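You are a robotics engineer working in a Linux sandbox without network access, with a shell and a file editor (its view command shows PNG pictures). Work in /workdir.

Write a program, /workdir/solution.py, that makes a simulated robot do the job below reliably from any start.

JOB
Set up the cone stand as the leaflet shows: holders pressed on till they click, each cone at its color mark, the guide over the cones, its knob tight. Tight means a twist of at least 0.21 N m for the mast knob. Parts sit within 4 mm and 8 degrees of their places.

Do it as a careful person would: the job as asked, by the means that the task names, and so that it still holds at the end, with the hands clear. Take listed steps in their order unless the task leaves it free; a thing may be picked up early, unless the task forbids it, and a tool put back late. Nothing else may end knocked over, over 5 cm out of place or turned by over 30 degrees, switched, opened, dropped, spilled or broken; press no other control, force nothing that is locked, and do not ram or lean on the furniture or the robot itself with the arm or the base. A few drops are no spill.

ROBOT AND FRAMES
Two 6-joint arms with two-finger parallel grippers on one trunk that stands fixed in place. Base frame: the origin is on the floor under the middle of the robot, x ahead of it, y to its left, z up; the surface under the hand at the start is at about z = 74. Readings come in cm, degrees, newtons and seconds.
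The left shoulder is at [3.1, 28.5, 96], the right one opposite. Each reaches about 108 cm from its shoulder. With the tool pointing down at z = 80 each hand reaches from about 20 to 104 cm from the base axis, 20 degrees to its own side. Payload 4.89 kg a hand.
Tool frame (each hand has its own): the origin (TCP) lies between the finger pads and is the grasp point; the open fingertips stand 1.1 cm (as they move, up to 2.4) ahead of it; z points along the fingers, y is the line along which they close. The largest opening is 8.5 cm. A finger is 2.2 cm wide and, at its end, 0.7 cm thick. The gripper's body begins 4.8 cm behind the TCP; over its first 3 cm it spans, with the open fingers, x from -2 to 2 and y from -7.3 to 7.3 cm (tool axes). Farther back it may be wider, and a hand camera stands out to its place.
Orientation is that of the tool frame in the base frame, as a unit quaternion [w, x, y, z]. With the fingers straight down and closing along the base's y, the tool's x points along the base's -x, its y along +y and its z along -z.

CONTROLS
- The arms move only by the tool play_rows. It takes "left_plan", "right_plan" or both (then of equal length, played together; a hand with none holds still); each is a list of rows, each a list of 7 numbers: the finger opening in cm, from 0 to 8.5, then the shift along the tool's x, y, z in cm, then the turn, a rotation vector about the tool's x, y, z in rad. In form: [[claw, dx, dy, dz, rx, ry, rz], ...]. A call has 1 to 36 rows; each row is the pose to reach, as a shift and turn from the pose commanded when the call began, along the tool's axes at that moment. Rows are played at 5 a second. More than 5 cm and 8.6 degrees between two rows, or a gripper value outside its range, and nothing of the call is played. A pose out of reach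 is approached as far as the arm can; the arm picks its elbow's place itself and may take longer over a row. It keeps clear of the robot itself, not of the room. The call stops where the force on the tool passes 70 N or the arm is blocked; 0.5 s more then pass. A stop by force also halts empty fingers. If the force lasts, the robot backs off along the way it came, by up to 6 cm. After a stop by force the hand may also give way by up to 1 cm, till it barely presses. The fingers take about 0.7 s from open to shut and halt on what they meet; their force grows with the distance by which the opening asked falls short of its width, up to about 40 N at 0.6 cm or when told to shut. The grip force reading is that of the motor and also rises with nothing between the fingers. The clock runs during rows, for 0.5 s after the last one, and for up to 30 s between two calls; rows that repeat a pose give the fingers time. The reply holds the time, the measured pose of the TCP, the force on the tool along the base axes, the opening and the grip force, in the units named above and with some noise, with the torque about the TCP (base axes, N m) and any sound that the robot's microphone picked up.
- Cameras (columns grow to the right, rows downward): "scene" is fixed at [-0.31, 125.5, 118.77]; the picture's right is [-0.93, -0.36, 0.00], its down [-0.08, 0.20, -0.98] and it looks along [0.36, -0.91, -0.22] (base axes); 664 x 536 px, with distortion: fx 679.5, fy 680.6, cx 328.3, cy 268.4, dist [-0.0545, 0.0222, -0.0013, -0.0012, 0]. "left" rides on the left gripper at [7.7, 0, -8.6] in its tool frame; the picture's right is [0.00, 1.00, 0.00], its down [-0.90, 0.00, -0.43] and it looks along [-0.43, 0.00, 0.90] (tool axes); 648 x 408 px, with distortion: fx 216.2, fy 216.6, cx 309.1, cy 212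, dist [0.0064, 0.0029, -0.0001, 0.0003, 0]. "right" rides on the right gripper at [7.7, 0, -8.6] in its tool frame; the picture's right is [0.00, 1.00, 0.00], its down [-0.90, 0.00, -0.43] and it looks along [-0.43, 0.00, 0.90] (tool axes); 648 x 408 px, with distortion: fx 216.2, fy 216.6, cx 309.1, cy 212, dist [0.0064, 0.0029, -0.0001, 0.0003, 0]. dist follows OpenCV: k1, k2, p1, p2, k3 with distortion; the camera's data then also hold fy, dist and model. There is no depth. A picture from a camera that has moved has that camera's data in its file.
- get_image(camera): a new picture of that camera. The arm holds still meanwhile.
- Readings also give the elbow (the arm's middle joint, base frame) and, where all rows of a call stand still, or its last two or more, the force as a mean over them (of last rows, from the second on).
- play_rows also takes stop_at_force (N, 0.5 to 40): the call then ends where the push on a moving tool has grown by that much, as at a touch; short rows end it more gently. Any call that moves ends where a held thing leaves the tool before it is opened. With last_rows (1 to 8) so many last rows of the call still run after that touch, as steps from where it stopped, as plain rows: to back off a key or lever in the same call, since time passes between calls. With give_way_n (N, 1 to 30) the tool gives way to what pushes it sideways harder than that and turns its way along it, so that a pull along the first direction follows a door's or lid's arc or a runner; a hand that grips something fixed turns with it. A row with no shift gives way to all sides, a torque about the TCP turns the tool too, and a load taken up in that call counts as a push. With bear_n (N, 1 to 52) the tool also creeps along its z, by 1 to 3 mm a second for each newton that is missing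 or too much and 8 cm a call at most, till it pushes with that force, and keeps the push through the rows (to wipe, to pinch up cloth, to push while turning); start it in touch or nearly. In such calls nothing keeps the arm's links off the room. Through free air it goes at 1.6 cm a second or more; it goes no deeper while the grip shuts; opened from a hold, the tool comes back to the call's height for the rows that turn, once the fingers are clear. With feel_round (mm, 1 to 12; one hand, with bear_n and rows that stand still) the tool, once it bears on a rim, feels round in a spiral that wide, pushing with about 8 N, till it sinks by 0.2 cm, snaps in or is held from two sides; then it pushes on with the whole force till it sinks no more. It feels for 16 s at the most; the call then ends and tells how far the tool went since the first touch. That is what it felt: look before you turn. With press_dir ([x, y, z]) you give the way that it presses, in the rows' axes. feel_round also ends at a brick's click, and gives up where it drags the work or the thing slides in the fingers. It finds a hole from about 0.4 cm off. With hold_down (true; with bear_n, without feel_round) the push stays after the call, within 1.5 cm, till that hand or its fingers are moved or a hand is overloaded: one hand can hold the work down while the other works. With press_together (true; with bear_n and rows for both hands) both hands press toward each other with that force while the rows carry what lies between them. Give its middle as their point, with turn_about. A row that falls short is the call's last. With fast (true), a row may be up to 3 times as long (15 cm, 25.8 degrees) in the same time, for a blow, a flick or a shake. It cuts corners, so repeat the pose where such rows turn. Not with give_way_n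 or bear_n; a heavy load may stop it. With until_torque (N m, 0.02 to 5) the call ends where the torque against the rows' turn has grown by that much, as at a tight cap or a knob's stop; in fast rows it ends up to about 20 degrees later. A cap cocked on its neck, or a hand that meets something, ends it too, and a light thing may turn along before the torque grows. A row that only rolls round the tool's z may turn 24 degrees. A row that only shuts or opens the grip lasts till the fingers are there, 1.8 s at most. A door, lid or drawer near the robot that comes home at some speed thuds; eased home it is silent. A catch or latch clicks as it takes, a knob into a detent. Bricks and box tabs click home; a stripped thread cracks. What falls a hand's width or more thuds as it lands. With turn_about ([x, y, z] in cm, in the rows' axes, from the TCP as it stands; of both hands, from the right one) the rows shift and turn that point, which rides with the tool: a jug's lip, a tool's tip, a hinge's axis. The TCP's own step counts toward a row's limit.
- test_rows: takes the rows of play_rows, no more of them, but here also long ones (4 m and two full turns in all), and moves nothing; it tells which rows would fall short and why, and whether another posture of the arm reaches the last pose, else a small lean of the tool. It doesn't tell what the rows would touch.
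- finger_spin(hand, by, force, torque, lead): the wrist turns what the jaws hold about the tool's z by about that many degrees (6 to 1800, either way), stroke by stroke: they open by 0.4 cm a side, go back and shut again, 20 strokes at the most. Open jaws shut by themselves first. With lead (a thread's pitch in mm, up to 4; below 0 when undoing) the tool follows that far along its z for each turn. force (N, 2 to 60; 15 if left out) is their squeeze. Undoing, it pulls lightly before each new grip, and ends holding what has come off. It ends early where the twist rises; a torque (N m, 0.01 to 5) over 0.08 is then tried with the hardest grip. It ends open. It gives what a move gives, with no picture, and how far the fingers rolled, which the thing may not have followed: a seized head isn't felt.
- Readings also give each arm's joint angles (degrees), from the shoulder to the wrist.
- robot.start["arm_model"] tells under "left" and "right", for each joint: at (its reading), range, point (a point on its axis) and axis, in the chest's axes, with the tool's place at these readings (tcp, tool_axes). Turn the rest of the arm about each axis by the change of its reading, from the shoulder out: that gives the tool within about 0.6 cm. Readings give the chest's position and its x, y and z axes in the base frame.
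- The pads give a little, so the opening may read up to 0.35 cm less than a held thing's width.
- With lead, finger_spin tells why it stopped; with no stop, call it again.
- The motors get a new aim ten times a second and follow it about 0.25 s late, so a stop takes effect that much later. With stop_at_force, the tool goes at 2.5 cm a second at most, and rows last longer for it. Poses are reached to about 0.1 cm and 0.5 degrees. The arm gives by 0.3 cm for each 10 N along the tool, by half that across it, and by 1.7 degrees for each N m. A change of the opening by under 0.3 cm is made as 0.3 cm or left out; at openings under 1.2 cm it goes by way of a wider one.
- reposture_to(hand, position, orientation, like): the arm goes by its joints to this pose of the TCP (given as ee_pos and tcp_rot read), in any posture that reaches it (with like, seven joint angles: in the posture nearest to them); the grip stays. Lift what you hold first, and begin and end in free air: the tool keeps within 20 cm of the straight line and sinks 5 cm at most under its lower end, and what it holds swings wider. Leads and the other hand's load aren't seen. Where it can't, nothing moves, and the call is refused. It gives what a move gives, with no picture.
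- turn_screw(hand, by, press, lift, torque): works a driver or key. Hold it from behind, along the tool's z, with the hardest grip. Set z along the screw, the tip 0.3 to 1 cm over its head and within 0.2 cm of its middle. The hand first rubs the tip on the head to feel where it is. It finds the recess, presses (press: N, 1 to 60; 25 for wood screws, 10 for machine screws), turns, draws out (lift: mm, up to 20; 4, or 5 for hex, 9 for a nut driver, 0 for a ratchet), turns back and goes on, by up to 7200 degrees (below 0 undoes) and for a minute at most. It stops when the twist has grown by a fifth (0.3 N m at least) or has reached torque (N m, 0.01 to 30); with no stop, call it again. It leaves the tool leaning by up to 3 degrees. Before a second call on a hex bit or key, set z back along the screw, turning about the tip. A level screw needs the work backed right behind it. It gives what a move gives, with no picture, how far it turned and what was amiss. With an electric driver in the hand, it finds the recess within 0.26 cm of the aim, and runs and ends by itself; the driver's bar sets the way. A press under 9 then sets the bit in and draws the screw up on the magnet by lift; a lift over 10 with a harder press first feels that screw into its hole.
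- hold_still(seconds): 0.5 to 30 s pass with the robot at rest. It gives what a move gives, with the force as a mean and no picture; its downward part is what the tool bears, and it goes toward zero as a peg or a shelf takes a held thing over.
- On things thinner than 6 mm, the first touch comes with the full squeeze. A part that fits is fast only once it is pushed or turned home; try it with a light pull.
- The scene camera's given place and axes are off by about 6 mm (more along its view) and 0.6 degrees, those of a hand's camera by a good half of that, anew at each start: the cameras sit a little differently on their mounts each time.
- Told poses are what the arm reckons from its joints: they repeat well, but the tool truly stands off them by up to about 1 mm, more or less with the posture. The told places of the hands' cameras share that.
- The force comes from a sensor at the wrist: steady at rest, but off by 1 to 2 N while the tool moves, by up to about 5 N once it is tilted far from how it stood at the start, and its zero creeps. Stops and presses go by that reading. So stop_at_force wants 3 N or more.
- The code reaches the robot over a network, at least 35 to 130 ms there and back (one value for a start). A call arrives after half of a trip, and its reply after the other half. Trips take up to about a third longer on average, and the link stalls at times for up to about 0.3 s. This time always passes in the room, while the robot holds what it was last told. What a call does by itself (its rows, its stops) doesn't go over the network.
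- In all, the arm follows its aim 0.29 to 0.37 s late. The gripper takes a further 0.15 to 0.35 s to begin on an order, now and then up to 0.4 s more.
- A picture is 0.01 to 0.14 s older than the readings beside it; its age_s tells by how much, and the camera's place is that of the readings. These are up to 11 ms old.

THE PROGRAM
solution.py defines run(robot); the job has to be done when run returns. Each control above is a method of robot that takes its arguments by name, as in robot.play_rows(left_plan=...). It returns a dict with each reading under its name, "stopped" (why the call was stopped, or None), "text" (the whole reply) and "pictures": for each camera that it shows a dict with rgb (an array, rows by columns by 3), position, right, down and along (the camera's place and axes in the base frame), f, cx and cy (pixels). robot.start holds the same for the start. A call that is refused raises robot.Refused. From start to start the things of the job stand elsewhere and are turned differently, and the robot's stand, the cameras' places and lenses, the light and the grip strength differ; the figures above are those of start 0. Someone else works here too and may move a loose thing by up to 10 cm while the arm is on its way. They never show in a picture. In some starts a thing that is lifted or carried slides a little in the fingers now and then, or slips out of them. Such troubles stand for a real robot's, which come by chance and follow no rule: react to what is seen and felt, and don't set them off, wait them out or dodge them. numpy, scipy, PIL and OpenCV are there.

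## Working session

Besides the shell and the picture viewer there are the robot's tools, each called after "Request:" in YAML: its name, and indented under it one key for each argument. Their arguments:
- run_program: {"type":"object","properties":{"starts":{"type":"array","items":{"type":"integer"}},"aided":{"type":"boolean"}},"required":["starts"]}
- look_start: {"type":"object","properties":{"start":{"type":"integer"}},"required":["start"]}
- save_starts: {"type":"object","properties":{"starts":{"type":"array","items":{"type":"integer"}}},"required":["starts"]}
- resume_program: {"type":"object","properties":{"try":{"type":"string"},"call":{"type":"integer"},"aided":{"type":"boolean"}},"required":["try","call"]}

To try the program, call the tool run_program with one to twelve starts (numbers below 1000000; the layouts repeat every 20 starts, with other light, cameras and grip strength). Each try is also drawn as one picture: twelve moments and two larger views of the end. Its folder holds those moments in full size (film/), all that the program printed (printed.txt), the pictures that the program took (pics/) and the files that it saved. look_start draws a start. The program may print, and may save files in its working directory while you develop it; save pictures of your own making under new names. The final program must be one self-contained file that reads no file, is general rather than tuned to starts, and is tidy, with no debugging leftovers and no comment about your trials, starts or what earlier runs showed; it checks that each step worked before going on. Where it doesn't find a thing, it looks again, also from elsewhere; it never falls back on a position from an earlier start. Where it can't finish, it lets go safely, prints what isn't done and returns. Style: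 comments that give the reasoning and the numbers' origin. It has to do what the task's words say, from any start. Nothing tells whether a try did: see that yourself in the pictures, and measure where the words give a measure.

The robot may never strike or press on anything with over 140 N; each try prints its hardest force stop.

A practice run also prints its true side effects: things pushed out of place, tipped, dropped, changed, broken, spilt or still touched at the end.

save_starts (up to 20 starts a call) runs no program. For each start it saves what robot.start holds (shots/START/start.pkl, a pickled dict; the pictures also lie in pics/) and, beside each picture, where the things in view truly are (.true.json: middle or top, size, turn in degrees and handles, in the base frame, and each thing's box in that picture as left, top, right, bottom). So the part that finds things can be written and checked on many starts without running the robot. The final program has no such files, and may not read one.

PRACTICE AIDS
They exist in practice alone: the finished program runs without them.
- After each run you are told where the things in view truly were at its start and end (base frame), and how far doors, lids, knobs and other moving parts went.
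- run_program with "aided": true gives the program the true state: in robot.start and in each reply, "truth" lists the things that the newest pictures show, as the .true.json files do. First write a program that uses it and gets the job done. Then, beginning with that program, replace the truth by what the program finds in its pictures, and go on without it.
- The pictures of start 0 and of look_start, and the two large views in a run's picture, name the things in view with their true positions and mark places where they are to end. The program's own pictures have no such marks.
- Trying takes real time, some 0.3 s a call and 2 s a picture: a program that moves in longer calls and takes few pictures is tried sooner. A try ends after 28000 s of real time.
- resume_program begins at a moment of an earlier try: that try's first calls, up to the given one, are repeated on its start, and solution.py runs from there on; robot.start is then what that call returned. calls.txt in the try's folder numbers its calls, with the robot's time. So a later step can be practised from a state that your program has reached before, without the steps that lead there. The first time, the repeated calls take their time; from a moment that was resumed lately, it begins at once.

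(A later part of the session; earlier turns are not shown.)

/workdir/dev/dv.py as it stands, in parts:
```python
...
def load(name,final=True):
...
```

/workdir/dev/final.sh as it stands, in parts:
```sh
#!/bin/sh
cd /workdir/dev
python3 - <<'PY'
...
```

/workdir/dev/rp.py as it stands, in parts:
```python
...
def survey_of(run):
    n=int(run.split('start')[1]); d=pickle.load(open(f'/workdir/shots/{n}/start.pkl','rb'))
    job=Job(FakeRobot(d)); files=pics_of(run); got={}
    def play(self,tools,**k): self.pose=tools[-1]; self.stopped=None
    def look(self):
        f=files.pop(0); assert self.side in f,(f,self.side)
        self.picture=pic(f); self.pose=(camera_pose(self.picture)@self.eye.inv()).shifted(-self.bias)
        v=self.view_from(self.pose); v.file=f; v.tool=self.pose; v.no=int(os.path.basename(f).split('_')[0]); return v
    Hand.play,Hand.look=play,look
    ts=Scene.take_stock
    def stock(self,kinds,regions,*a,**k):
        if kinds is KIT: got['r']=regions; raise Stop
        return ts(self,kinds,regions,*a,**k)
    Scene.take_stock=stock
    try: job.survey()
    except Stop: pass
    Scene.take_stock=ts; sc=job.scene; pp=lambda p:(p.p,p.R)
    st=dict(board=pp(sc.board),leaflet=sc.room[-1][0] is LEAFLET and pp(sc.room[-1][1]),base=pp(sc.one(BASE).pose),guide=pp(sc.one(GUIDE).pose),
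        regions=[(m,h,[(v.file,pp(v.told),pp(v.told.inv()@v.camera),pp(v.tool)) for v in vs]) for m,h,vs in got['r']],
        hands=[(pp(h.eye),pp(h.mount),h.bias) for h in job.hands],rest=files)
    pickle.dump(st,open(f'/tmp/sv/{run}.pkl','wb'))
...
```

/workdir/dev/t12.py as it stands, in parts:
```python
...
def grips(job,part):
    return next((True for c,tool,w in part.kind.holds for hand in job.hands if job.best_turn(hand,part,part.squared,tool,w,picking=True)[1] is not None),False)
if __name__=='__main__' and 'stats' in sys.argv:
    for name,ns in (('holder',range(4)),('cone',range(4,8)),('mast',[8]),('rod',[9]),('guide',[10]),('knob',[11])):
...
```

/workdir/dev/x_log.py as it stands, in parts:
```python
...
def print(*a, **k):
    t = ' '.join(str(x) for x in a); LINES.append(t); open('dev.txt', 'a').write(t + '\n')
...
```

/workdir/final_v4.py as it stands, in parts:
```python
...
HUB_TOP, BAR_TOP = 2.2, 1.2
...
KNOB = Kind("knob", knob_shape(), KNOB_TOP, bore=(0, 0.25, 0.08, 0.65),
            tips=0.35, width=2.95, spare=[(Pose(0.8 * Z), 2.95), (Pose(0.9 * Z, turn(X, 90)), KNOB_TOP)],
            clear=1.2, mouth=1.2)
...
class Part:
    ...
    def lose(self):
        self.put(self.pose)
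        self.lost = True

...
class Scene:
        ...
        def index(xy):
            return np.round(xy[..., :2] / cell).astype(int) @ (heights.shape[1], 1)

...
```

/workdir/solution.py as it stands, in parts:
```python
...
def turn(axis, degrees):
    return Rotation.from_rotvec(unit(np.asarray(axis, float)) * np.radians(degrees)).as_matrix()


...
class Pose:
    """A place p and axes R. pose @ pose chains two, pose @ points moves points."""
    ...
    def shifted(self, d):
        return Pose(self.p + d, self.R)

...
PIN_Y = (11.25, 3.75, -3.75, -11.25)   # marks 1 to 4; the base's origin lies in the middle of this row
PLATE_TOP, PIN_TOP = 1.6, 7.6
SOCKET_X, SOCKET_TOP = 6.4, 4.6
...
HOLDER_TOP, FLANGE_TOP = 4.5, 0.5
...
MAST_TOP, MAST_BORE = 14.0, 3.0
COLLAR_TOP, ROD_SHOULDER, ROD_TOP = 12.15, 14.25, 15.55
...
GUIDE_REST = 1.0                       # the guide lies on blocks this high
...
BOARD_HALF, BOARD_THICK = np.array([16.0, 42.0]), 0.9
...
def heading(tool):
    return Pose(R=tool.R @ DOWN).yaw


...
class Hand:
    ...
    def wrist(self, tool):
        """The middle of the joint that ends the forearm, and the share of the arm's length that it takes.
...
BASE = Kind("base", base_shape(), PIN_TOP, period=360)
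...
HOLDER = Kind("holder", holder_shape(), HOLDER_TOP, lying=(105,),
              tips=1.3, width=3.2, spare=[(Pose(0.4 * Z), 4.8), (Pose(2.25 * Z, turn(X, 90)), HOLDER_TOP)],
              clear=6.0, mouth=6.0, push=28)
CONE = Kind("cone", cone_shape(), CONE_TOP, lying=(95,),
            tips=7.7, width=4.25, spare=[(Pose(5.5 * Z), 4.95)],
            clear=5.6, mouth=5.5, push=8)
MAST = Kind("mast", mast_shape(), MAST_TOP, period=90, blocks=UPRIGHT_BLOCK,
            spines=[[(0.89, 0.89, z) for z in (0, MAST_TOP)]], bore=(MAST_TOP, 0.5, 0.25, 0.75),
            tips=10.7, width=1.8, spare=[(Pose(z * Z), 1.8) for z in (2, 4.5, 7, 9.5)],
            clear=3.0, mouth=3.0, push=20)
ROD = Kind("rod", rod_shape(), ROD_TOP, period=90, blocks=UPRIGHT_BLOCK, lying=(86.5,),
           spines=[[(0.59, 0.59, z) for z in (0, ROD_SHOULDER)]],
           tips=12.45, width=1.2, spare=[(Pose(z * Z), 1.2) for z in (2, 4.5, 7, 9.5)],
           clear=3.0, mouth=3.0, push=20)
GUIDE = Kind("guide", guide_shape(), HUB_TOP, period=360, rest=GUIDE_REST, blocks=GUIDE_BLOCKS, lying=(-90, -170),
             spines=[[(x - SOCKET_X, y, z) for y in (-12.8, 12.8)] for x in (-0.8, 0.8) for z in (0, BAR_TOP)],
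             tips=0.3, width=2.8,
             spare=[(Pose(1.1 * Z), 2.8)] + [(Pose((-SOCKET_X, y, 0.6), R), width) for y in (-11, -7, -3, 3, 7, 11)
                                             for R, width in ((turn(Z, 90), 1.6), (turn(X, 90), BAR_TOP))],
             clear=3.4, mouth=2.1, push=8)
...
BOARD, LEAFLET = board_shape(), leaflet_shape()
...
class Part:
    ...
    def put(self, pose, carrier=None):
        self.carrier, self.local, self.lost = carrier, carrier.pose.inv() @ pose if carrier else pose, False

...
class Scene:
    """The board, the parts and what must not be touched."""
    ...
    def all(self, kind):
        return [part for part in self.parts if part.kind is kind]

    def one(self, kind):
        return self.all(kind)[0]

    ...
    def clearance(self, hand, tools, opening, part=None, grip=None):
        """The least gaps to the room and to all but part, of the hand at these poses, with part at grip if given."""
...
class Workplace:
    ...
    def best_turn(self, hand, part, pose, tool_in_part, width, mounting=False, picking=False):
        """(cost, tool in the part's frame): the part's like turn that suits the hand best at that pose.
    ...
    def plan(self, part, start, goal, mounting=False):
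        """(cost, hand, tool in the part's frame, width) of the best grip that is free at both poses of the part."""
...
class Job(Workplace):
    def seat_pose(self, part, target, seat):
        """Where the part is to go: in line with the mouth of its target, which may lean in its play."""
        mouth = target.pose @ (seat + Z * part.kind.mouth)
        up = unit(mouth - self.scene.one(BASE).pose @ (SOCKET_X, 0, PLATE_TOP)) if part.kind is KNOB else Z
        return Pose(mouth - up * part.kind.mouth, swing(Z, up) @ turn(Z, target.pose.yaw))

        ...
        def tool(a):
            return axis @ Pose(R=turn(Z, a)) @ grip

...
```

```bash
cd /workdir; grep -n "DEV" dev/*.py | cut -c1-200 | head -60; grep -n "def reaches" -B32 -A28 solution.py
```

```text
dev/p5_scene.py:282:        print("   leaflet", round(score, 2), pose and (self.board.inv() @ pose.p, round(pose.yaw)))  # DEV
dev/p5_scene.py:366:                    print("   stock", kind.name, doubt, round(score, 2), pose.p, round(pose.yaw), round(pose.tilt), np.round([item[0] for item in found[kind]], 2), views[-1].no)  #
dev/p5_scene.py:392:            print("   retilt", round(score, 2), round(pose.tilt), round(other, 2), round(at.tilt))  # DEV
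dev/p5_scene.py:395:        print("   track", part.kind.name, round(score, 2), pose.p, round(pose.yaw, 1), round(pose.tilt, 1), views[-1].no)  # DEV
dev/p5_scene.py:413:            print("   twins", np.round(scores, 2))  # DEV
dev/p5_scene.py:414:            print("   ends guide", round(part.trust, 2), views[-1].no)  # DEV
dev/p5_scene.py:423:                print("   ends", z == height, round(np.median(outside - within), 2), round(part.trust, 2), view.no)  # DEV
dev/p6_job.py:164:            print("  ", hand.side, mount.p, np.degrees(rotvec(mount.R)), [p.p for p in poses], np.round(scores, 2))  # DEV
dev/p6_job.py:335:        print("   pick", kind.name, hand.side, "heading", round(heading(planned)), "lean", round(angle(tool.up, -Z)), "tool tilt", round(angle(planned.up, -Z)))  # DEV
dev/p6_job.py:366:        hand.look()  # DEV
dev/p6_job.py:386:        seen = hand.pose.inv() @ best(fits)[1]  # DEV
dev/p6_job.py:387:        print("   grip", part.kind.name, np.round([item[0] for item in fits], 2), "pad", seen @ pad - part.local @ pad, "foot", seen.p - part.local.p, "rot", np.degrees(rotvec(seen.R
dev/p6_job.py:431:        print("   drag", hand.side, tool.p, shift, "heading", round(heading(tool)), "tilt", round(180 - tool.tilt))  # DEV
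dev/p6_job.py:437:        print("   dragged", hand.pose.p - tool.p, hand.force, hand.stopped)  # DEV
dev/p6_job.py:452:            print("   plan", round(cost, 2), detour and (detour[1].p, round(detour[1].tilt)))  # DEV
dev/p6_job.py:523:        print("   measure", part.kind.name, round(score, 2), "moved", pose.p - part.pose.p, "top", pose @ (0, 0, part.kind.top), "yaw", round(pose.yaw, 1), "tilt", round(pose.tilt, 1
dev/p6_job.py:572:            print("   peck", tries, "sunk", round(sunk, 2), "off", (hand.pose.p - over(kind.mouth - sunk).p)[:2], hand.force, hand.stopped and "stop")  # DEV
dev/p6_job.py:589:            print("   press", force, "left", part.pose.p - seat.p, hand.force, hand.clicked)  # DEV
dev/p6_job.py:648:            print("   turn", round(swung()), round(twist() - zero, 3), hand.width, hand.force, wary, bool(hand.stopped), round(turned), "tip", round((seat.inv() @ hand.pose @ (0, 0, 
dev/p6_job.py:658:            print("   askew", askew, twist() - zero)  # DEV
dev/p6_job.py:665:        print("MOUNT", part.kind.name, part.pose.p)  # DEV
dev/p6_job.py:686:        print("   on seat", round(score, 2), seen.p - pose.p)  # DEV
dev/p6_job.py:749:        print("   colours", np.round(sorted(-likeness(o) for o in itertools.permutations(parts))[:2]))  # DEV
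dev/x_drop.py:1:# ---- DEV: drops of my own making, to exercise the recovery
dev/x_drop2.py:1:# ---- DEV: drops of my own making, to exercise the recovery
dev/x_log.py:1:# ---- DEV
dev/x_log.py:86:    if time.process_time() > 2200: raise Impasse('DEV cpu limit')
807-    def read(self, reply):
808-        w, x, y, z = reply[self.side + "_tcp_rot"]
809-        self.pose = Pose(reply[self.side + "_ee_pos"] - self.bias, Rotation.from_quat([x, y, z, w]).as_matrix())
810-        self.width = reply[self.side + "_width"]
811-        self.force, self.torque = np.array(reply[self.side + "_force"]), np.array(reply[self.side + "_ft_torque"])
812-        self.stopped = reply["stopped"]
813-        self.clicked |= "snap" in reply["text"] or "click" in reply["text"]
814-
815-    def wrist(self, tool):
816-        """The middle of the joint that ends the forearm, and the share of the arm's length that it takes.
817-
818-        From arm_model: the last two axes meet 24.2 behind the TCP, 13.4 inward of the arm's plane and
819-        10 from that joint; upper arm and forearm are 81.7 together.
820-        """
821-        w = tool.p - 24.2 * tool.up - self.shoulder
822-        bearing = np.arctan2(w[1], w[0]) + self.outward * np.arcsin(min(13.4 / flat(w), 1))
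823-        across = np.array([-np.sin(bearing), np.cos(bearing), 0])
824-        link = unit(np.cross(across, tool.up))
825-        joint = w + 10 * link - (w @ across) * across
826-        rolled_too_far = max(angle(link, tool.R[:, 0]), abs(heading(tool) - np.degrees(bearing))) > 160   # stops: 175
827-        too_near = flat(w) < 25   # from about 21 on, the hand would meet its own upper arm
828-        return self.shoulder + joint, np.inf if rolled_too_far or too_near else np.linalg.norm(joint) / 81.7
829-
830-    def forearm(self, tool):
831-        """Points from the wrist up the forearm (39.2 long) to the elbow, which is raised on the upper arm (42.5)."""
832-        joint = self.wrist(tool)[0]
833-        span = joint - self.shoulder
834-        length = min(np.linalg.norm(span), 81.6)
835-        bend = np.degrees(np.arccos((length ** 2 + 39.2 ** 2 - 42.5 ** 2) / (2 * length * 39.2)))
836-        along = turn(np.cross(Z, span), bend) @ unit(span)
837-        return [(tool.p - 24.2 * tool.up + joint) / 2, *(joint - np.outer((0, 9, 17, 25, 39.2), along))]
838-
839:    def reaches(self, *tools, stretch=0.975):
840-        """By default the elbow must stay bent by 25 degrees; straighter, the arm no longer moves finely."""
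841-        return all(self.wrist(tool)[1] < stretch for tool in tools)
842-
843-    def play(self, tools, **options):
844-        """Goes through the tool poses, till the end or a stop."""
845-        per_call = 34 if abs(heading(tools[-1]) - heading(self.pose)) < 150 else 18   # rotation vectors end at 180
846-        for first in range(0, len(tools), per_call):
847-            # The arm follows late, so the pose between two calls is held in the one and repeated in the other.
848-            steps = [self.pose.inv() @ tool for tool in tools[max(first - 1, 0):first + per_call]]
849-            steps += steps[-1:] if first + per_call < len(tools) else []
850-            rows = [[float(v) for v in (self.opening, *step.p, *rotvec(step.R))] for step in steps]
851-            try:
852-                self.read(self.robot.play_rows(**{self.side + "_plan": rows}, **options))
853-            except self.robot.Refused as refusal:
854-                raise Trouble(f"a move was refused ({refusal})") from refusal
855-            if self.stopped:
856-                return
857-
858-    def move(self, goal, step=3.5):
859-        """A straight move through what should be free air; a row may be 5 cm long at the most."""
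860-        self.play(line(self.pose, goal, step) + [goal])
861-        if self.stopped or np.linalg.norm(self.pose.p - goal.p) > 1:
862-            raise Trouble(self.stopped.split(";")[0] if self.stopped else f"the {self.side} hand fell short")
863-
864-    def feel(self, shift, force):
865-        """Moves by shift or till the push has grown by force; in short rows, so that the touch is gentle."""
866-        self.play(line(self.pose, self.pose.shifted(shift), 0.4), stop_at_force=force)
867-
```

```bash
cd /workdir; sed -n 880,962p solution.py; sed -n 992,1125p solution.py; sed -n 785,807p solution.py; ls runs/056_start222/pics | grep png | sed -n 95,135p | tr '\n' ' '
```

```text
    def jaws(self, opening):
        self.opening = opening
        self.play([self.pose] * 2)

    def holds(self):
        """Whether the fingers still rest on something; a tapered part that slides changes their width a little."""
        return self.opening == 0 and abs(self.width - self.gripped) < 0.7

    def wait(self, seconds):
        self.read(self.robot.hold_still(seconds=seconds))

    def view_from(self, tool):
        return View(self.picture, tool @ self.eye, self.mount, (gripper_shape(self.width), tool))

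    def look(self):
        """The camera's axes are told more finely than the tool's, the tool's place more truly than the camera's."""
        self.picture = self.robot.get_image(camera=self.side)["pictures"][self.side]
        self.pose = Pose(self.pose.p, camera_pose(self.picture).R @ self.eye.R.T)
        return self.view_from(self.pose)


# ---------------------------------------------------------------- what is where

@dataclass(eq=False)
class Kind:
    name: str
    shape: Shape
    top: float             # its height
    period: int = 0        # the turn after which it looks and fits the same; 0 for round parts
    rest: float = 0.0      # how far over the board it is laid out
    blocks: Shape = None   # the wooden blocks that it is laid out in or on
    lying: tuple = (90,)   # its tilts when it lies on its side and, if it takes two grips to right it, on its back
    spines: tuple = ()     # long straight edges, by their ends
    # Where only a hole tells top from foot: its height, its least darkness, and a radius in it and one outside it.
    # The logarithm of the brightness falls by 0.7 to 2 in the mast's hole, by under 0.45 on its shut end;
    # for the knob these are over 0.4 and under 0.1.
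    bore: tuple = ()
    tips: float = 0.0      # how far over its foot the fingertips go
    width: float = 0.0     # its width between the fingers there
    spare: tuple = ()      # (pose, width) of other places to grip it, once it has fallen
    clear: float = 0.0     # how far over its seat it is free of what it goes on
    mouth: float = 0.0     # how far over its seat it stops if it misses
    push: float = 0.0      # N that bring it home

    @cached_property
    def turns(self):
        return [Pose(R=turn(Z, a)) for a in range(0, 360, self.period or 15)]

    @cached_property
    def holds(self):
        """(cost, tool in the part's frame, width) for each way in which the open hand fits round it."""
        # The pads meet the part's axis 1.1 behind their tips, whose lowest corner stays at self.tips.
        places = [(0, Pose(Z * (self.tips + 1.1 * np.abs(tool_axes(0, lean)[2]).sum())), self.width, lean)
                  for lean in range(-100, 101, 10)]
        for at, width in self.spare:   # a round part that is gripped by its faces is the same from every side
            step = 15 if at.tilt < 45 else 30 if self.period else 360
            places += [(1 + flat(at.p) / 5, at, width, lean) for lean in range(-180, 180, step)]
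        holds = []
        for cost, at, width, lean in places:
            balls = hand_balls(width + 2)
            for yaw in (0, 180) if self.period == 360 or at.tilt > 45 else (0,):   # else a like turn does that
                tool = at @ Pose(R=tool_axes(yaw, lean)) @ Pose(Z * (1.1 - fingertip(width)))
                if not cost or (self.shape.gap(tool @ balls[:, :3]) > balls[:, 3]).all():
                    holds.append((cost, tool, width))
        return holds

    def lowered(self, R, height=0.0):
        """The pose with these axes in which its middle is over the origin and its lowest point that high."""
        return Pose(-R[:, 2] * (1, 1, 0) * self.top / 2 + Z * (height - (self.shape.hull @ R[2]).min()), R)

    def resting(self, tilt, bearing, height=0.0):
        """The same with its top tilted towards the bearing."""
        return self.lowered(turn(Z, bearing) @ turn(Y, tilt), height)


UPRIGHT_BLOCK = block_shape(0, 2.4, square(3.4))
GUIDE_BLOCKS = block_shape(-GUIDE_REST, 0, rectangle(-1.6, 1.6, -2, 2),
                           rectangle(-7.6, -5.2, 7.1, 8.1), rectangle(-7.6, -5.2, -8.1, -7.1))
BASE = Kind("base", base_shape(), PIN_TOP, period=360)
# A holder slides down its pin with up to 14 N and clicks at about 25 N; the other fits are loose.
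HOLDER = Kind("holder", holder_shape(), HOLDER_TOP, lying=(105,),
              tips=1.3, width=3.2, spare=[(Pose(0.4 * Z), 4.8), (Pose(2.25 * Z, turn(X, 90)), HOLDER_TOP)],

class Part:
    """A part of the kit. It rides with its carrier: the hand that holds it, or the part that it is set on."""

    def __init__(self, kind):
        self.kind, self.carrier, self.local = kind, None, Pose()
        self.lost = True     # it has to be looked for
        self.colour = None
        self.trust = 0.0     # the evidence so far that its top is where its pose says
        self.home = None     # where it was last picked up
        self.seat = None     # while it is, or may be, on the stand: its place on its carrier, without the play

    @property
    def pose(self):
        return self.carrier.pose @ self.local if self.carrier else self.local

    @property
    def middle(self):
        return self.pose @ (0, 0, self.kind.top / 2)

    @property
    def mounted(self):
        return isinstance(self.carrier, Part)

    @property
    def squared(self):
        """The pose to grip it by: a fallen square bar that lies on an edge is rolled onto a face by the pads."""
        pose = self.pose
        roll = wrap(np.degrees(np.arctan2(pose.R[2, 1], pose.R[2, 0])), 90)
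        return pose @ Pose(R=turn(Z, roll)) if self.kind.period == 90 and 45 < pose.tilt < 135 else pose

    def put(self, pose, carrier=None):
        self.carrier, self.local, self.lost = carrier, carrier.pose.inv() @ pose if carrier else pose, False

    def lose(self):
        self.put(self.pose)
        self.lost = True

    def stack(self):
        """Itself and the parts that it rests on."""
        return [self] + (self.carrier.stack() if self.mounted else [])


def find_board(views):
    """The board's pose from its green mat, or None: first by the green area, then by the mat's edges.

    The parts and the hands cover much of the mat, so a fifth of its area and of its edges has to do.
    """
    grid = np.array([[(x, y, 74 + BOARD_THICK) for y in range(-85, 86)] for x in range(15, 110)])   # the table is at 74
    votes = np.zeros(grid.shape[:2], np.float32)
    for view in views:
        green, light = (view.rgb[..., 1] + 3) / (view.rgb[..., 0] + 3), view.rgb.sum(2)
        green /= np.median(green[light >= np.percentile(light, 80)])   # the pale table tells the colour cast
        seen = view.shows(grid.reshape(-1, 3)).reshape(votes.shape)
        votes += seen * np.where(view.sample(view.project(grid), green) > 1.25, 1, -0.5)
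    share = cv2.blur(votes, tuple(int(2 * half) - 1 for half in BOARD_HALF[::-1]), borderType=cv2.BORDER_CONSTANT)
    middle = grid[np.unravel_index(share.argmax(), share.shape)]
    ways = [Pose(R=turn(Z, a)) for a in np.arange(-12, 12.1, 1.5)]
    pose = fit(BOARD, Belief(next(search(BOARD, ways, middle, (2, 2), views)), (1, 1, 0.05, 0.05, 0.05, 1)), views)
    return pose if share.max() > 0.2 and agreement(BOARD, pose, views) > 0.2 else None


def resting_ways(kind, doubt):
    """Poses in which a part may rest: as laid out (doubt 0), or in ever rarer ways (1 and 2)."""
    if kind.period == 360:   # flat things: askew, or slid off their blocks
        return [[kind.resting(0, a, kind.rest) for a in (-3, 0, 3)],
                [kind.resting(0, a, z) for a in range(-45, 46, 3) for z in {0, kind.rest}], []][doubt]
    if kind.period:          # off their feet, these are found by their long edges
        return [Pose(R=turn(Z, a)) for a in range(0, kind.period, 30)]
    step = 9 if kind.top > 10 else 15   # so that its ends are never more than half a cm off
    side = kind.lying[0]
    tilts = [[0], [side, 180], [*np.arange(side - step, 4, -step), *np.arange(side + step, 176, step)]][doubt]
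    return [kind.resting(tilt, a) for tilt in tilts for a in (range(0, 360, step) if tilt % 180 else [0])]


def colour_at(points, views, screens, unseen=None):
    """The colour at the points less its grey, which glare adds to. The duller half, print and shade, is left out."""
    seen = np.vstack([view.sample(view.project(points)[None])[0][view.shows(points, screens)] for view in views])
    seen -= seen.mean(1, keepdims=True)
    return np.median(seen[np.argsort(np.sum(seen ** 2, 1))[len(seen) // 2:]], 0) if len(seen) else unseen


def best(scored):
    return max(scored, key=lambda item: item[0], default=(0, None))


def gap(points, things):
    """How far each point lies outside all the (shape, pose) things."""
    return np.min([shape.gap(pose.inv() @ points) for shape, pose in things] + [np.full(len(points), 99)], 0)


class Scene:
    """The board, the parts and what must not be touched."""

    def __init__(self, board):
        self.board = board
        self.parts = [Part(kind) for kind, count in KIT.items() for _ in range(count)]
        self.blocks = {}   # (shape, pose) by kind
        self.mirages = []  # (kind, place) where a closer look didn't bear out what had been seen
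        # The table ends 2 to 4 cm in front of the board, and a wall stands 70 to 74 to the right of its middle.
        table = block_shape(-5, -BOARD_THICK, rectangle(-21, 70, -69, 100))
        wall = block_shape(-5, 90, rectangle(-80, 70, -80, -69))
        basket = block_shape(0, 13, rectangle(18, 60, 26, 80))   # the corner of the table with the basket of cloth
        # Till the leaflet is found, all the room in which it may lean back behind the board counts as taken.
        leaflet = block_shape(0, 30, rectangle(0, 30, -32, 32)), board @ Pose((17, 0, -BOARD_THICK), turn(Y, 27))
        self.room = [(shape, board) for shape in (BOARD, table, wall, basket)] + [leaflet]

    def berth(self, outward):
        """Where the hand of that side waits: by the board's near corner, with its forearm clear of the wall."""
        return Pose((42, max(45 * outward, self.board.p[1] - 46), 108), DOWN)

    def all(self, kind):
        return [part for part in self.parts if part.kind is kind]

    def one(self, kind):
        return self.all(kind)[0]

    def loose(self, kind):
        return [part for part in self.all(kind) if not part.carrier]

    def known(self, but=None):
        """The parts whose places are known, but for one and what rides on it."""
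        return [part for part in self.parts if not any(under.lost or under is but for under in part.stack())]

    def screens(self, but=None):
        """(shape, pose) of all on the board that may hide or hinder something."""
        return [(part.kind.shape, part.pose) for part in self.known(but)] + list(self.blocks.values())

    def ceiling(self, always=False):
        """A TCP height that clears the loose parts wherever they are, and the stand if it is lost (or always)."""
        on_stand = [part for part in self.parts if part.seat and (always or part not in self.known())]
        tops = [part.pose.p[2] + part.kind.top for part in on_stand]
        return max(tops + [self.board.p[2] + ROD_TOP]) + 4.5

    return np.array(balls, float)


FOREARM_RADII = (6, 7.5, 6, 6, 6, 9)   # of the balls about Hand.forearm


class Hand:
    """One arm with its gripper and camera. Poses are in a frame that both hands agree on."""

    def __init__(self, robot, side):
        self.robot, self.side = robot, side
        self.outward = 1 if side == "left" else -1
        self.shoulder = np.add(robot.start["chest position"], robot.start["arm_model"][side]["point"][0])
        self.mount = Pose()          # the error of the camera's mount
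        self.bias = np.zeros(3)      # what this arm reads more than the common frame
        self.opening = 8.5           # as asked; width is as measured
        self.gripped = 0.0           # the width at the last grip
        self.clicked = False         # whether a click was heard since this was last cleared
        self.read(robot.start)
        self.picture = robot.start["pictures"][side]              # the latest
        self.eye = self.pose.inv() @ camera_pose(self.picture)    # the camera in the tool frame

    def read(self, reply):
473_left.png 479_right.png 486_left.png 489_left.png 495_left.png 499_left.png 503_left.png 620_left.png 622_left.png 625_left.png 629_left.png 633_left.png 
```

```bash
cd /workdir; cat > dev/g1.py <<'EOF'
import sys, pickle, glob, importlib.util, numpy as np
spec = importlib.util.spec_from_file_location('sol', sys.argv[1] if len(sys.argv) > 1 else '/workdir/solution.py'); S = importlib.util.module_from_spec(spec); sys.modules['sol']=S; spec.loader.exec_module(S)
globals().update({k: v for k, v in vars(S).items() if not k.startswith('__')})
class Rb:
    class Refused(Exception): pass
def make(n, bx, by, yaw):
    r = Rb(); r.start = pickle.load(open(f'/workdir/shots/{n}/start.pkl', 'rb'))
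    job = Job(r); R = turn(Z, yaw + 90)
    board = Pose((bx, by, 75.0 if False else 74 + BOARD_THICK), R)
    sc = job.scene = Scene(board)
    sc.room = sc.room[:-1] + [(LEAFLET, board @ Pose((22, 0, -BOARD_THICK), turn(Y, 27)))] if False else sc.room[:-1]
    base = sc.one(BASE); base.put(board @ Pose((4.7, 0, 0)))
    for h, c, y in zip(sc.all(HOLDER), sc.all(CONE), PIN_Y):
        h.seat = Pose((0, y, PLATE_TOP)); h.put(base.pose @ h.seat, base)
        c.seat = Pose((0, 0, FLANGE_TOP)); c.put(h.pose @ c.seat, h)
    m, rod, g = map(sc.one, (MAST, ROD, GUIDE))
    m.seat = Pose((SOCKET_X, 0, PLATE_TOP)); m.put(base.pose @ m.seat, base)
    rod.seat = Pose((0, 0, MAST_TOP - MAST_BORE)); rod.put(m.pose @ rod.seat, m)
    g.put(board @ Pose((-5.9, 0, GUIDE_REST))); sc.blocks[GUIDE] = GUIDE.blocks, g.pose
    return job, g, rod
if __name__ == '__main__':
  for n, bx, by, yaw in ((2, 66.4, 12.9, -89), (5, 56.2, 12.8, -91), (15, 71.5, 6, -90), (4, 51.2, 10.2, -90)):
    job, g, rod = make(n, bx, by, yaw); sc = job.scene
    seat = job.seat_pose(g, rod, np.array((0, 0, COLLAR_TOP)))
    cost, hand, grip, width = job.plan(g, g.squared, seat, True)
    print(n, cost, hand.side, grip.p, 'tilt', 180 - grip.tilt, 'heading', heading(grip), width)
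    for w in (2.8, 2.6, 2.45):
      for dz in (0.1, 0, -0.1, -0.2):
        gr = grip.shifted(dz * Z); tool = seat @ gr; rise = GUIDE.clear + 2
        tools = [tool, tool.shifted(Z * rise / 2), tool.shifted(Z * rise), tool.shifted(-4 * tool.up)]
        print('  ', w, dz, np.round(sc.clearance(hand, tools, w + 1.2, g), 2), np.round(sc.clearance(hand, [tool], w, g), 2), round(max(hand.wrist(t)[1] for t in tools), 3), job.best_turn(hand, g, seat, gr, w, True)[0])
EOF
python3 dev/g1.py; rm -rf __pycache__; ls runs/056_start222/pics | grep png | tr '\n' ' '
```

```text
2 1.7816478528472253 left [0.         0.         2.64372998] tilt 0.0 heading 0.0 2.8
   2.8 0.1 [20.7   0.65] [21.3   0.11] 0.92 0.9141286300605554
   2.8 0 [20.7   0.62] [21.3   0.11] 0.919 0.944509219819941
   2.8 -0.1 [20.7   0.52] [21.3   0.11] 0.919 1.0427549479984408
   2.8 -0.2 [20.7   0.42] [21.3   0.05] 0.918 inf
   2.6 0.1 [20.8   0.55] [2.14e+01 1.00e-02] 0.92 inf
   2.6 0 [20.8   0.55] [2.14e+01 1.00e-02] 0.919 inf
   2.6 -0.1 [20.8   0.49] [2.14e+01 1.00e-02] 0.919 inf
   2.6 -0.2 [20.8   0.39] [2.14e+01 1.00e-02] 0.918 inf
   2.45 0.1 [20.87  0.47] [21.48 -0.07] 0.92 inf
   2.45 0 [20.87  0.47] [21.48 -0.07] 0.919 inf
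   2.45 -0.1 [20.87  0.47] [21.48 -0.07] 0.919 inf
   2.45 -0.2 [20.87  0.38] [21.48 -0.07] 0.918 inf
5 1.4865509198703593 left [0.         0.         2.64372998] tilt 0.0 heading 0.0 2.8
   2.8 0.1 [20.7   0.65] [21.3   0.11] 0.821 0.6192416873984292
   2.8 0 [20.7   0.62] [21.3   0.11] 0.821 0.6494122868430747
   2.8 -0.1 [20.7   0.52] [21.3   0.11] 0.82 0.7474481593623257
   2.8 -0.2 [20.7   0.42] [21.3   0.05] 0.819 inf
   2.6 0.1 [20.8   0.55] [2.14e+01 1.00e-02] 0.821 inf
   2.6 0 [20.8   0.55] [2.14e+01 1.00e-02] 0.821 inf
   2.6 -0.1 [20.8   0.49] [2.14e+01 1.00e-02] 0.82 inf
   2.6 -0.2 [20.8   0.39] [2.14e+01 1.00e-02] 0.819 inf
   2.45 0.1 [20.88  0.47] [21.48 -0.07] 0.821 inf
   2.45 0 [20.88  0.47] [21.48 -0.07] 0.821 inf
   2.45 -0.1 [20.88  0.47] [21.48 -0.07] 0.82 inf
   2.45 -0.2 [20.88  0.38] [21.48 -0.07] 0.819 inf
15 2.2721348516397546 left [-0.21597144  0.          2.79913645] tilt 9.999999999999972 heading 0.0 2.8
   2.8 0.1 [20.7   0.65] [21.3   0.11] 0.95 1.219409794671526
   2.8 0 [20.7   0.65] [21.3   0.11] 0.949 1.2177974763497923
   2.8 -0.1 [20.7   0.59] [21.3   0.11] 0.949 1.2769671280491834
   2.8 -0.2 [20.7   0.49] [21.3   0.05] 0.948 inf
   2.6 0.1 [20.8   0.55] [21.4   0.03] 0.95 inf
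   2.6 0 [20.8   0.55] [2.14e+01 1.00e-02] 0.949 inf
   2.6 -0.1 [20.8   0.55] [2.14e+01 1.00e-02] 0.949 inf
   2.6 -0.2 [20.8   0.47] [2.14e+01 1.00e-02] 0.948 inf
   2.45 0.1 [20.88  0.48] [2.148e+01 2.000e-02] 0.95 inf
   2.45 0 [20.88  0.48] [21.48 -0.06] 0.949 inf
   2.45 -0.1 [20.88  0.48] [21.48 -0.06] 0.949 inf
   2.45 -0.2 [20.88  0.45] [21.48 -0.06] 0.948 inf
4 1.414277266054572 left [0.         0.         2.64372998] tilt 0.0 heading 0.0 2.8
   2.8 0.1 [20.7   0.65] [21.3   0.11] 0.787 0.55
   2.8 0 [20.7   0.62] [21.3   0.11] 0.786 0.5821386330272875
   2.8 -0.1 [20.7   0.52] [21.3   0.11] 0.785 0.6821386330272818
   2.8 -0.2 [20.7   0.42] [21.3   0.05] 0.785 inf
   2.6 0.1 [20.8   0.55] [2.14e+01 1.00e-02] 0.787 inf
   2.6 0 [20.8   0.55] [2.14e+01 1.00e-02] 0.786 inf
   2.6 -0.1 [20.8   0.49] [2.14e+01 1.00e-02] 0.785 inf
   2.6 -0.2 [20.8   0.39] [2.14e+01 1.00e-02] 0.785 inf
   2.45 0.1 [20.88  0.47] [21.48 -0.06] 0.787 inf
   2.45 0 [20.88  0.47] [21.48 -0.06] 0.786 inf
   2.45 -0.1 [20.88  0.47] [21.48 -0.06] 0.785 inf
   2.45 -0.2 [20.88  0.38] [21.48 -0.06] 0.785 inf
000_left.png 000_right.png 000_scene.png 003_left.png 004_right.png 010_left.png 014_left.png 018_left.png 023_left.png 028_left.png 031_left.png 036_left.png 040_left.png 043_left.png 050_right.png 053_right.png 057_right.png 062_right.png 066_right.png 069_right.png 074_right.png 078_right.png 081_right.png 085_right.png 092_left.png 096_left.png 103_left.png 115_left.png 122_right.png 129_left.png 132_left.png 138_left.png 149_left.png 156_right.png 160_right.png 164_right.png 171_right.png 182_right.png 186_right.png 190_right.png 194_right.png 199_right.png 210_right.png 217_left.png 220_left.png 223_left.png 229_left.png 239_left.png 243_left.png 246_left.png 249_left.png 256_left.png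 264_left.png 269_left.png 272_left.png 275_left.png 281_left.png 291_left.png 295_left.png 298_left.png 302_left.png 308_left.png 316_left.png 323_right.png 328_left.png 332_left.png 337_left.png 347_left.png 353_right.png 358_left.png 361_left.png 367_left.png 371_left.png 375_left.png 385_left.png 388_left.png 393_left.png 396_left.png 401_left.png 410_left.png 415_left.png 416_left.png 420_left.png 423_left.png 426_left.png 430_left.png 434_left.png 439_left.png 443_left.png 447_left.png 450_left.png 456_left.png 461_left.png 465_left.png 473_left.png 479_right.png 486_left.png 489_left.png 495_left.png 499_left.png 503_left.png 620_left.png 622_left.png 625_left.png 629_left.png 633_left.png 
```

```bash
cd /workdir; grep -n "def hand_balls" -B14 -A22 solution.py; sed -n 376,410p runs/056_start222/calls.txt; ls runs/056_start225/pics | grep png | tail -42| tr '\n' ' '; cat > solution.py <<'EOF'
def run(robot):
    print({k: v for k, v in robot.start.items() if "width" in k or "ee_pos" in k or "finger" in k})
EOF
```

```text
762-
763-
764-def between(a, b, t):
765-    roll, rest = roll_and_rest(a, b)
766-    return Pose(a.p + t * (b.p - a.p), turn(Z, t * roll) @ a.R @ Rotation.from_rotvec(t * rest).as_matrix())
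767-
768-
769-def line(a, b, step):
770-    """Tool poses from a (left out) to b, within the 8.6 degrees that a row may turn."""
771-    roll, rest = roll_and_rest(a, b)
772-    n = int(np.ceil(max(np.linalg.norm(b.p - a.p) / step, (abs(roll) + np.degrees(np.linalg.norm(rest))) / 8, 1)))
773-    return [between(a, b, k / n) for k in range(1, n + 1)]
774-
775-
776:def hand_balls(opening):
777-    """Balls (x, y, z, radius in the tool frame) that enclose the fingers, the body, the camera and the wrist."""
778-    tip, w = fingertip(opening), opening / 2
779-    balls = [(0, 0, -8, 4.2), (0, 0, -12, 4.5), (0, 0, -17, 5.0), (0, 0, -24.2, 6.5),
780-             (8.2, 0, -9.7, 3.2), (4.5, 0, -12, 2.5), (-4.5, 0, -12, 2.0)]
781-    for s in (1, -1):
782-        balls += [(x, s * (w + y), tip, 0.05) for x in (-1.1, 0, 1.1) for y in (0, 0.7)]
783-        balls += [(x, s * (w + 0.4), tip - z, 0.7) for x in (-0.6, 0.6) for z in (0.9, 1.8)]
784-        balls += [(0, s * (w + 0.7), tip - 3, 1.4), (0, s * (w + 1.3), tip - 5, 2.0), (0, s * (w + 1.0), -6, 2.3)]
785-    return np.array(balls, float)
786-
787-
788-FOREARM_RADII = (6, 7.5, 6, 6, 6, 9)   # of the balls about Hand.forearm
789-
790-
791-class Hand:
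792-    """One arm with its gripper and camera. Poses are in a frame that both hands agree on."""
793-
794-    def __init__(self, robot, side):
795-        self.robot, self.side = robot, side
796-        self.outward = 1 if side == "left" else -1
797-        self.shoulder = np.add(robot.start["chest position"], robot.start["arm_model"][side]["point"][0])
798-        self.mount = Pose()          # the error of the camera's mount
376 587.9 s play_rows
377 587.9 s get_image
378 589.6 s play_rows
379 590.7 s play_rows
380 590.7 s get_image
381 595.8 s play_rows
382 597.5 s play_rows
383 597.5 s get_image
384 599.2 s play_rows
385 602.2 s play_rows
386 603.9 s play_rows
387 604.0 s get_image
388 605.6 s play_rows
389 607.7 s play_rows
390 609.3 s play_rows
391 609.4 s get_image
392 611.1 s play_rows
393 613.1 s play_rows
394 614.8 s play_rows
395 614.9 s get_image
396 618.8 s play_rows
397 620.4 s play_rows
398 622.1 s play_rows
399 622.1 s get_image
400 624.9 s play_rows
401 626.4 s play_rows
402 628.8 s play_rows
403 628.9 s get_image
404 630.5 s play_rows
405 633.4 s play_rows
406 633.4 s get_image
407 635.3 s play_rows
408 637.0 s play_rows
409 640.0 s play_rows
410 642.8 s play_rows
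339_right.png 342_right.png 348_left.png 351_left.png 356_left.png 360_left.png 364_left.png 374_left.png 377_left.png 381_left.png 384_left.png 390_left.png 399_left.png 403_left.png 404_left.png 408_left.png 412_left.png 415_left.png 419_left.png 423_left.png 427_left.png 432_left.png 436_left.png 439_left.png 445_left.png 449_left.png 454_left.png 463_left.png 469_right.png 476_left.png 479_left.png 485_left.png 489_left.png 493_left.png 608_left.png 610_left.png 613_left.png 616_left.png 621_left.png 622_left.png 626_left.png 629_left.png 
```

```bash
cd /workdir; python3 -c "
from PIL import Image, ImageDraw
import glob
N=(410,415,416,420,423,426,430,434,439,443,447,450)
w,h=486,306
o=Image.new('RGB',(4*w,3*h))
for i,n in enumerate(N):
    f=glob.glob(f'runs/056_start222/pics/{n}_*.png')[0]
    im=Image.open(f).convert('RGB').resize((w,h)); ImageDraw.Draw(im).text((5,5),f,fill=(255,255,0))
    o.paste(im,((i%4)*w,(i//4)*h))
o.save('/tmp/g222.png')
"; grep -n get_image runs/056_start222/calls.txt | awk '{print $1, $2}' | sed -n 68,100p | tr '\n' ';'; ls runs/056_start222/pics | grep png | wc -l;  grep -c get_image runs/056_start222/calls.txt
```

```text
321:321 514.0;326:326 522.8;330:330 527.7;334:334 531.5;344:344 543.8;347:347 547.5;351:351 554.1;354:354 558.5;359:359 563.8;368:368 577.9;372:372 582.8;373:373 583.1;377:377 587.9;380:380 590.7;383:383 597.5;387:387 604.0;391:391 609.4;395:395 614.9;399:399 622.1;403:403 628.9;406:406 633.4;412:412 643.9;416:416 648.8;420:420 652.5;428:428 663.3;434:434 674.1;440:440 686.8;443:443 692.9;449:449 705.9;453:453 710.0;457:457 713.7;569:569 932.0;571:571 934.2;106
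103
```

View /tmp/g222.png

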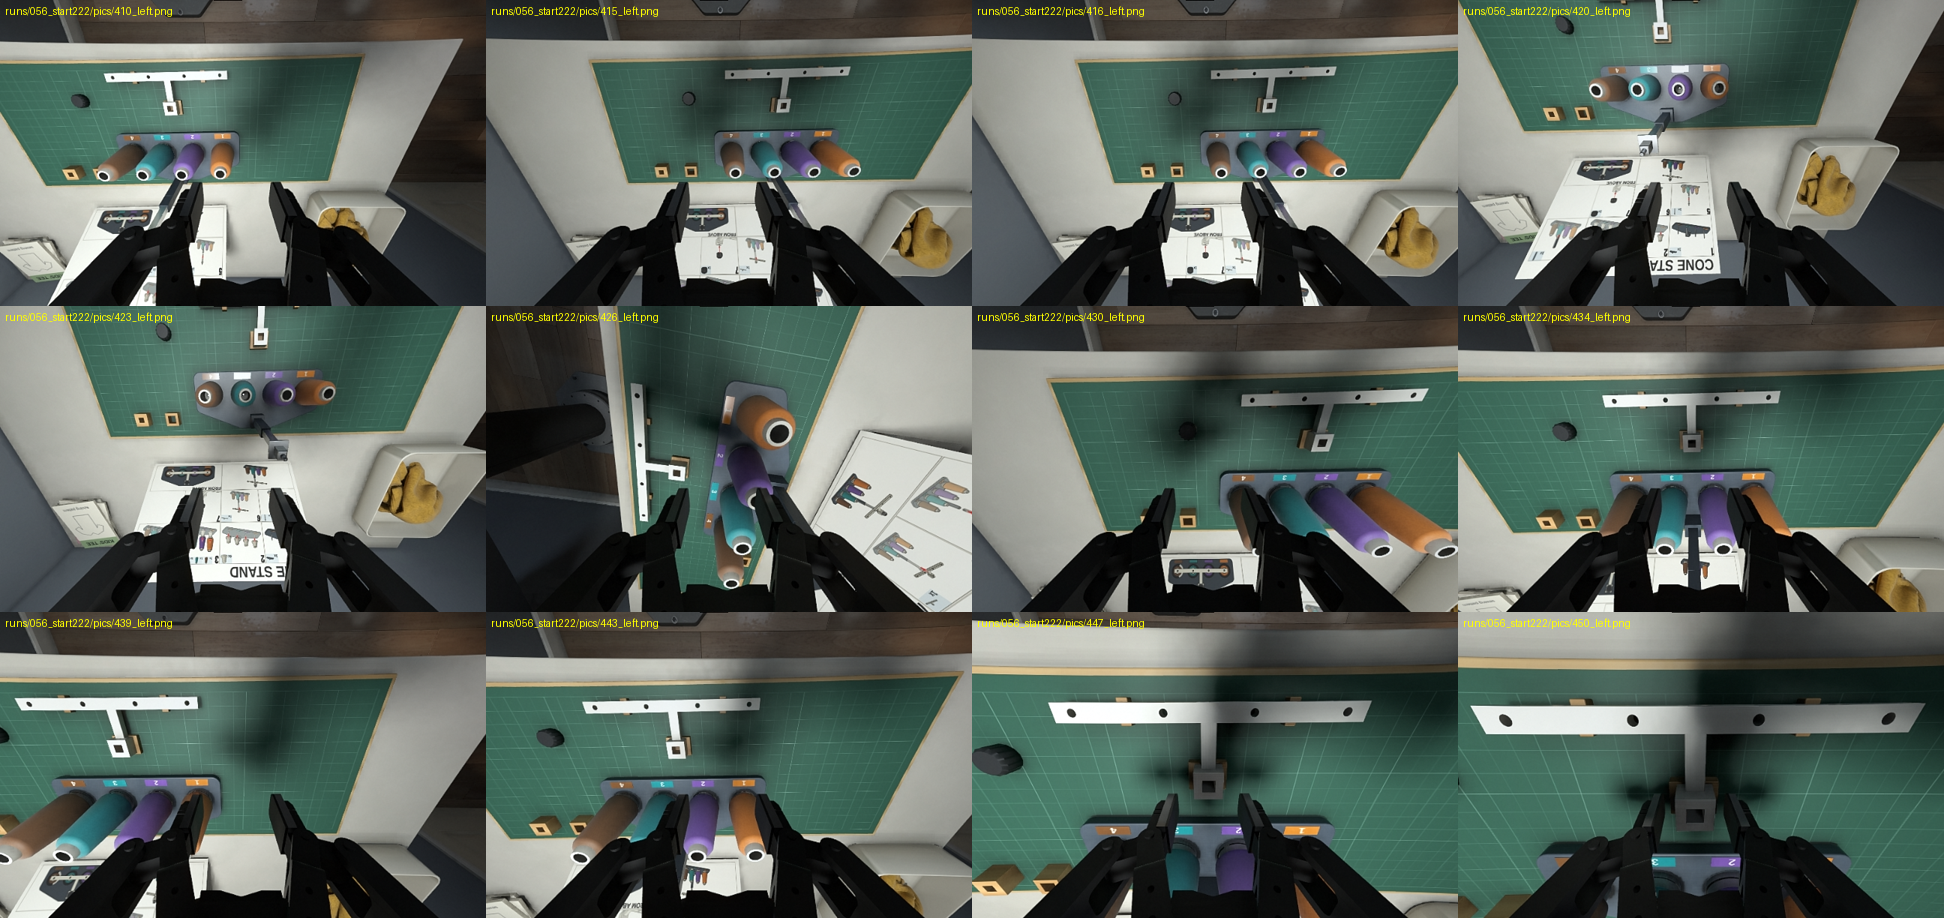

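Request:
resume_program:
  try: "056_start222"
  call: 356

```text
start 222: the program ran to its end; ended at 562 s after 0 calls; force stops 0; side effects: stand guide is still touched; picture: runs/057_start222/film.png
truly, at the start (base frame, cm): cone stand base middle [72.9, 13.0, 78.7], turned -89.0 degrees; thread cone middle [72.2, 43.7, 80.6], turned -43.0 degrees; thread cone middle [58.7, 33.1, 80.6], turned -48.0 degrees; thread cone middle [70.2, 34.6, 80.6], turned 17.0 degrees; thread cone middle [59.9, 51.8, 80.6], turned -132.0 degrees; lower mast middle [77.2, -8.9, 81.9], turned -89.0 degrees; mast rod middle [77.3, -16.9, 82.7], turned -89.0 degrees; thread guide middle [57.4, 12.7, 77.0], turned -89.0 degrees; cone holder middle [57.7, -19.5, 77.1], turned -154.0 degrees; cone holder middle [52.6, -28.7, 77.1], turned -128.0 degrees; cone holder middle [68.7, -11.7, 77.1], turned 49.0 degrees; cone holder middle [71.2, -25.0, 77.1], turned -154.0 degrees; mast knob middle [58.8, -8.2, 75.8], turned -177.0 degrees; cone stand board middle [66.4, 12.9, 75.6], turned -89.0 degrees
truly, at the end (base frame, cm): cone stand base middle [72.9, 13.0, 78.7], turned -89.0 degrees; thread cone middle [70.9, 24.2, 82.7], turned -88.0 degrees; thread cone middle [71.1, 16.7, 82.7], turned -93.0 degrees; thread cone middle [71.1, 9.3, 82.7], turned -14.0 degrees; thread cone middle [71.2, 1.8, 82.7], turned -132.0 degrees; lower mast middle [77.5, 13.1, 83.5], turned -89.0 degrees; mast rod middle [77.5, 13.1, 95.3], turned -89.0 degrees; thread guide middle [57.3, 12.8, 81.0], turned -89.0 degrees; cone holder middle [71.0, 16.7, 78.7], turned 178.0 degrees; cone holder middle [71.3, 1.7, 78.7], turned -159.0 degrees; cone holder middle [70.9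, 24.2, 78.7], turned 48.0 degrees; cone holder middle [71.1, 9.2, 78.7], turned -139.0 degrees; mast knob middle [58.8, -8.2, 75.8], turned -177.0 degrees; cone stand board middle [66.4, 12.9, 75.6], turned -89.0 degrees; cone stand leaflet middle [100.3, 3.8, 87.3], turned -89.0 degrees
{'left_ee_pos': [60.31, 12.86, 82.53], 'left_width': 2.79, 'left_finger_force': 30.9, 'right_ee_pos': [42.01, -32.78, 108.12], 'right_width': 4.49, 'right_finger_force': 0.0}
```

```bash
cd /workdir; cp final_v4.py solution.py; sed -n 350,362p runs/056_start222/calls.txt
```

```text
350 554.1 s play_rows
351 554.1 s get_image
352 555.8 s play_rows
353 558.4 s play_rows
354 558.5 s get_image
355 560.3 s play_rows
356 561.5 s play_rows
357 562.7 s play_rows
358 563.7 s play_rows
359 563.8 s get_image
360 566.7 s play_rows
361 568.1 s play_rows
362 569.6 s play_rows
```

```bash
cd /workdir; cat > dev/g2.py <<'EOF'
import sys; sys.path.insert(0, '/workdir/dev')
from g1 import *
rng = np.random.default_rng(0)
def wob(deg, yaw=1.5):
    return Pose(R=Rotation.from_rotvec(np.radians(rng.uniform(-1, 1, 3) * (deg, deg, yaw))).as_matrix())
for n, bx, by, yaw in ((2, 66.4, 12.9, -89), (5, 56.2, 12.8, -91), (15, 71.5, 6, -90), (4, 51.2, 10.2, -90)):
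  for kind in (HOLDER, CONE, MAST, ROD, GUIDE, KNOB):
    bad = noplan = 0; N = 20; grips = set()
    for k in range(N):
        job, g, rod = make(n, bx, by, yaw); sc = job.scene; base, m = sc.one(BASE), sc.one(MAST)
        m.local = m.seat @ wob(1.5); rod.local = rod.seat @ wob(1.5)
        order = [HOLDER, CONE, MAST, ROD, GUIDE, KNOB]
        for later in order[order.index(kind) + 1:]:
            if later is not GUIDE:
                for p in sc.all(later): p.lose()
        i = k % 4
        part = sc.all(kind)[i if kind in (HOLDER, CONE) else 0]
        if kind is KNOB:
            g.seat = Pose((0, 0, COLLAR_TOP)); g.put(rod.pose @ g.seat @ wob(1, 3), rod); target, seat = g, (0, 0, HUB_TOP)
        elif kind is GUIDE: target, seat = rod, (0, 0, COLLAR_TOP)
        else: target, seat = part.carrier, part.seat.p
        if part.lost and kind is not KNOB: raise SystemExit
        if kind is not GUIDE:
            where = {HOLDER: (-5, -28, 0), CONE: (-3, 28, 0), MAST: (10.6, -22, 0.4), ROD: (10.6, -30, 0.4), KNOB: (-10, -20, 0)}[kind]
            part.put(sc.board @ Pose(where)); part.seat = None
        goal = job.seat_pose(part, target, np.array(seat, float))
        cost, hand, grip, width = job.plan(part, part.squared, goal, True)
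        if cost == np.inf: noplan += 1; continue
        grips.add((round(grip.p[2], 1), round(180 - grip.tilt)))
        gr = grip.shifted(rng.uniform(-0.1, 0.1) * Z)
        bad += job.best_turn(hand, part, goal, gr, width - rng.uniform(0, 0.04), True)[1] is None
    print(n, kind.name, 'no plan', noplan, 'refused in hand', bad, 'of', N, sorted(grips), flush=True)
EOF
time python3 dev/g2.py /workdir/final_v4.py; rm -rf __pycache__ dev/__pycache__
```

```text
2 holder no plan 0 refused in hand 0 of 20 [(np.float64(3.6), 0)]
2 cone no plan 0 refused in hand 0 of 20 [(np.float64(9.9), 0)]
2 mast no plan 0 refused in hand 0 of 20 [(np.float64(13.2), 10)]
2 rod no plan 0 refused in hand 0 of 20 [(np.float64(15.1), 20)]
2 guide no plan 14 refused in hand 4 of 20 [(np.float64(2.6), 0), (np.float64(2.6), 50)]
2 knob no plan 0 refused in hand 0 of 20 [(np.float64(2.7), 0)]
5 holder no plan 0 refused in hand 0 of 20 [(np.float64(3.6), 0)]
5 cone no plan 0 refused in hand 0 of 20 [(np.float64(9.9), 0)]
5 mast no plan 0 refused in hand 0 of 20 [(np.float64(13.1), 0)]
5 rod no plan 0 refused in hand 0 of 20 [(np.float64(14.8), 0)]
5 guide no plan 11 refused in hand 8 of 20 [(np.float64(2.5), 60), (np.float64(2.6), 0), (np.float64(2.6), 50)]
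5 knob no plan 0 refused in hand 0 of 20 [(np.float64(2.7), 0)]
15 holder no plan 0 refused in hand 0 of 20 [(np.float64(3.6), 0)]
15 cone no plan 0 refused in hand 0 of 20 [(np.float64(9.9), 0)]
15 mast no plan 0 refused in hand 0 of 20 [(np.float64(13.2), 10)]
15 rod no plan 0 refused in hand 0 of 20 [(np.float64(15.1), 20)]
15 guide no plan 13 refused in hand 6 of 20 [(np.float64(2.6), 50), (np.float64(2.8), 10)]
15 knob no plan 0 refused in hand 0 of 20 [(np.float64(2.8), 10), (np.float64(2.9), 20)]
4 holder no plan 0 refused in hand 0 of 20 [(np.float64(3.6), 0)]
4 cone no plan 0 refused in hand 0 of 20 [(np.float64(9.9), 0)]
4 mast no plan 0 refused in hand 0 of 20 [(np.float64(13.1), 0)]
4 rod no plan 0 refused in hand 0 of 20 [(np.float64(14.8), 0)]
4 guide no plan 10 refused in hand 8 of 20 [(np.float64(2.4), 60), (np.float64(2.5), 0), (np.float64(2.6), 0), (np.float64(2.6), 50)]
4 knob no plan 0 refused in hand 0 of 20 [(np.float64(2.7), 0)]
real	3m46.563s
user	3m46.173s
sys	0m0.404s
```

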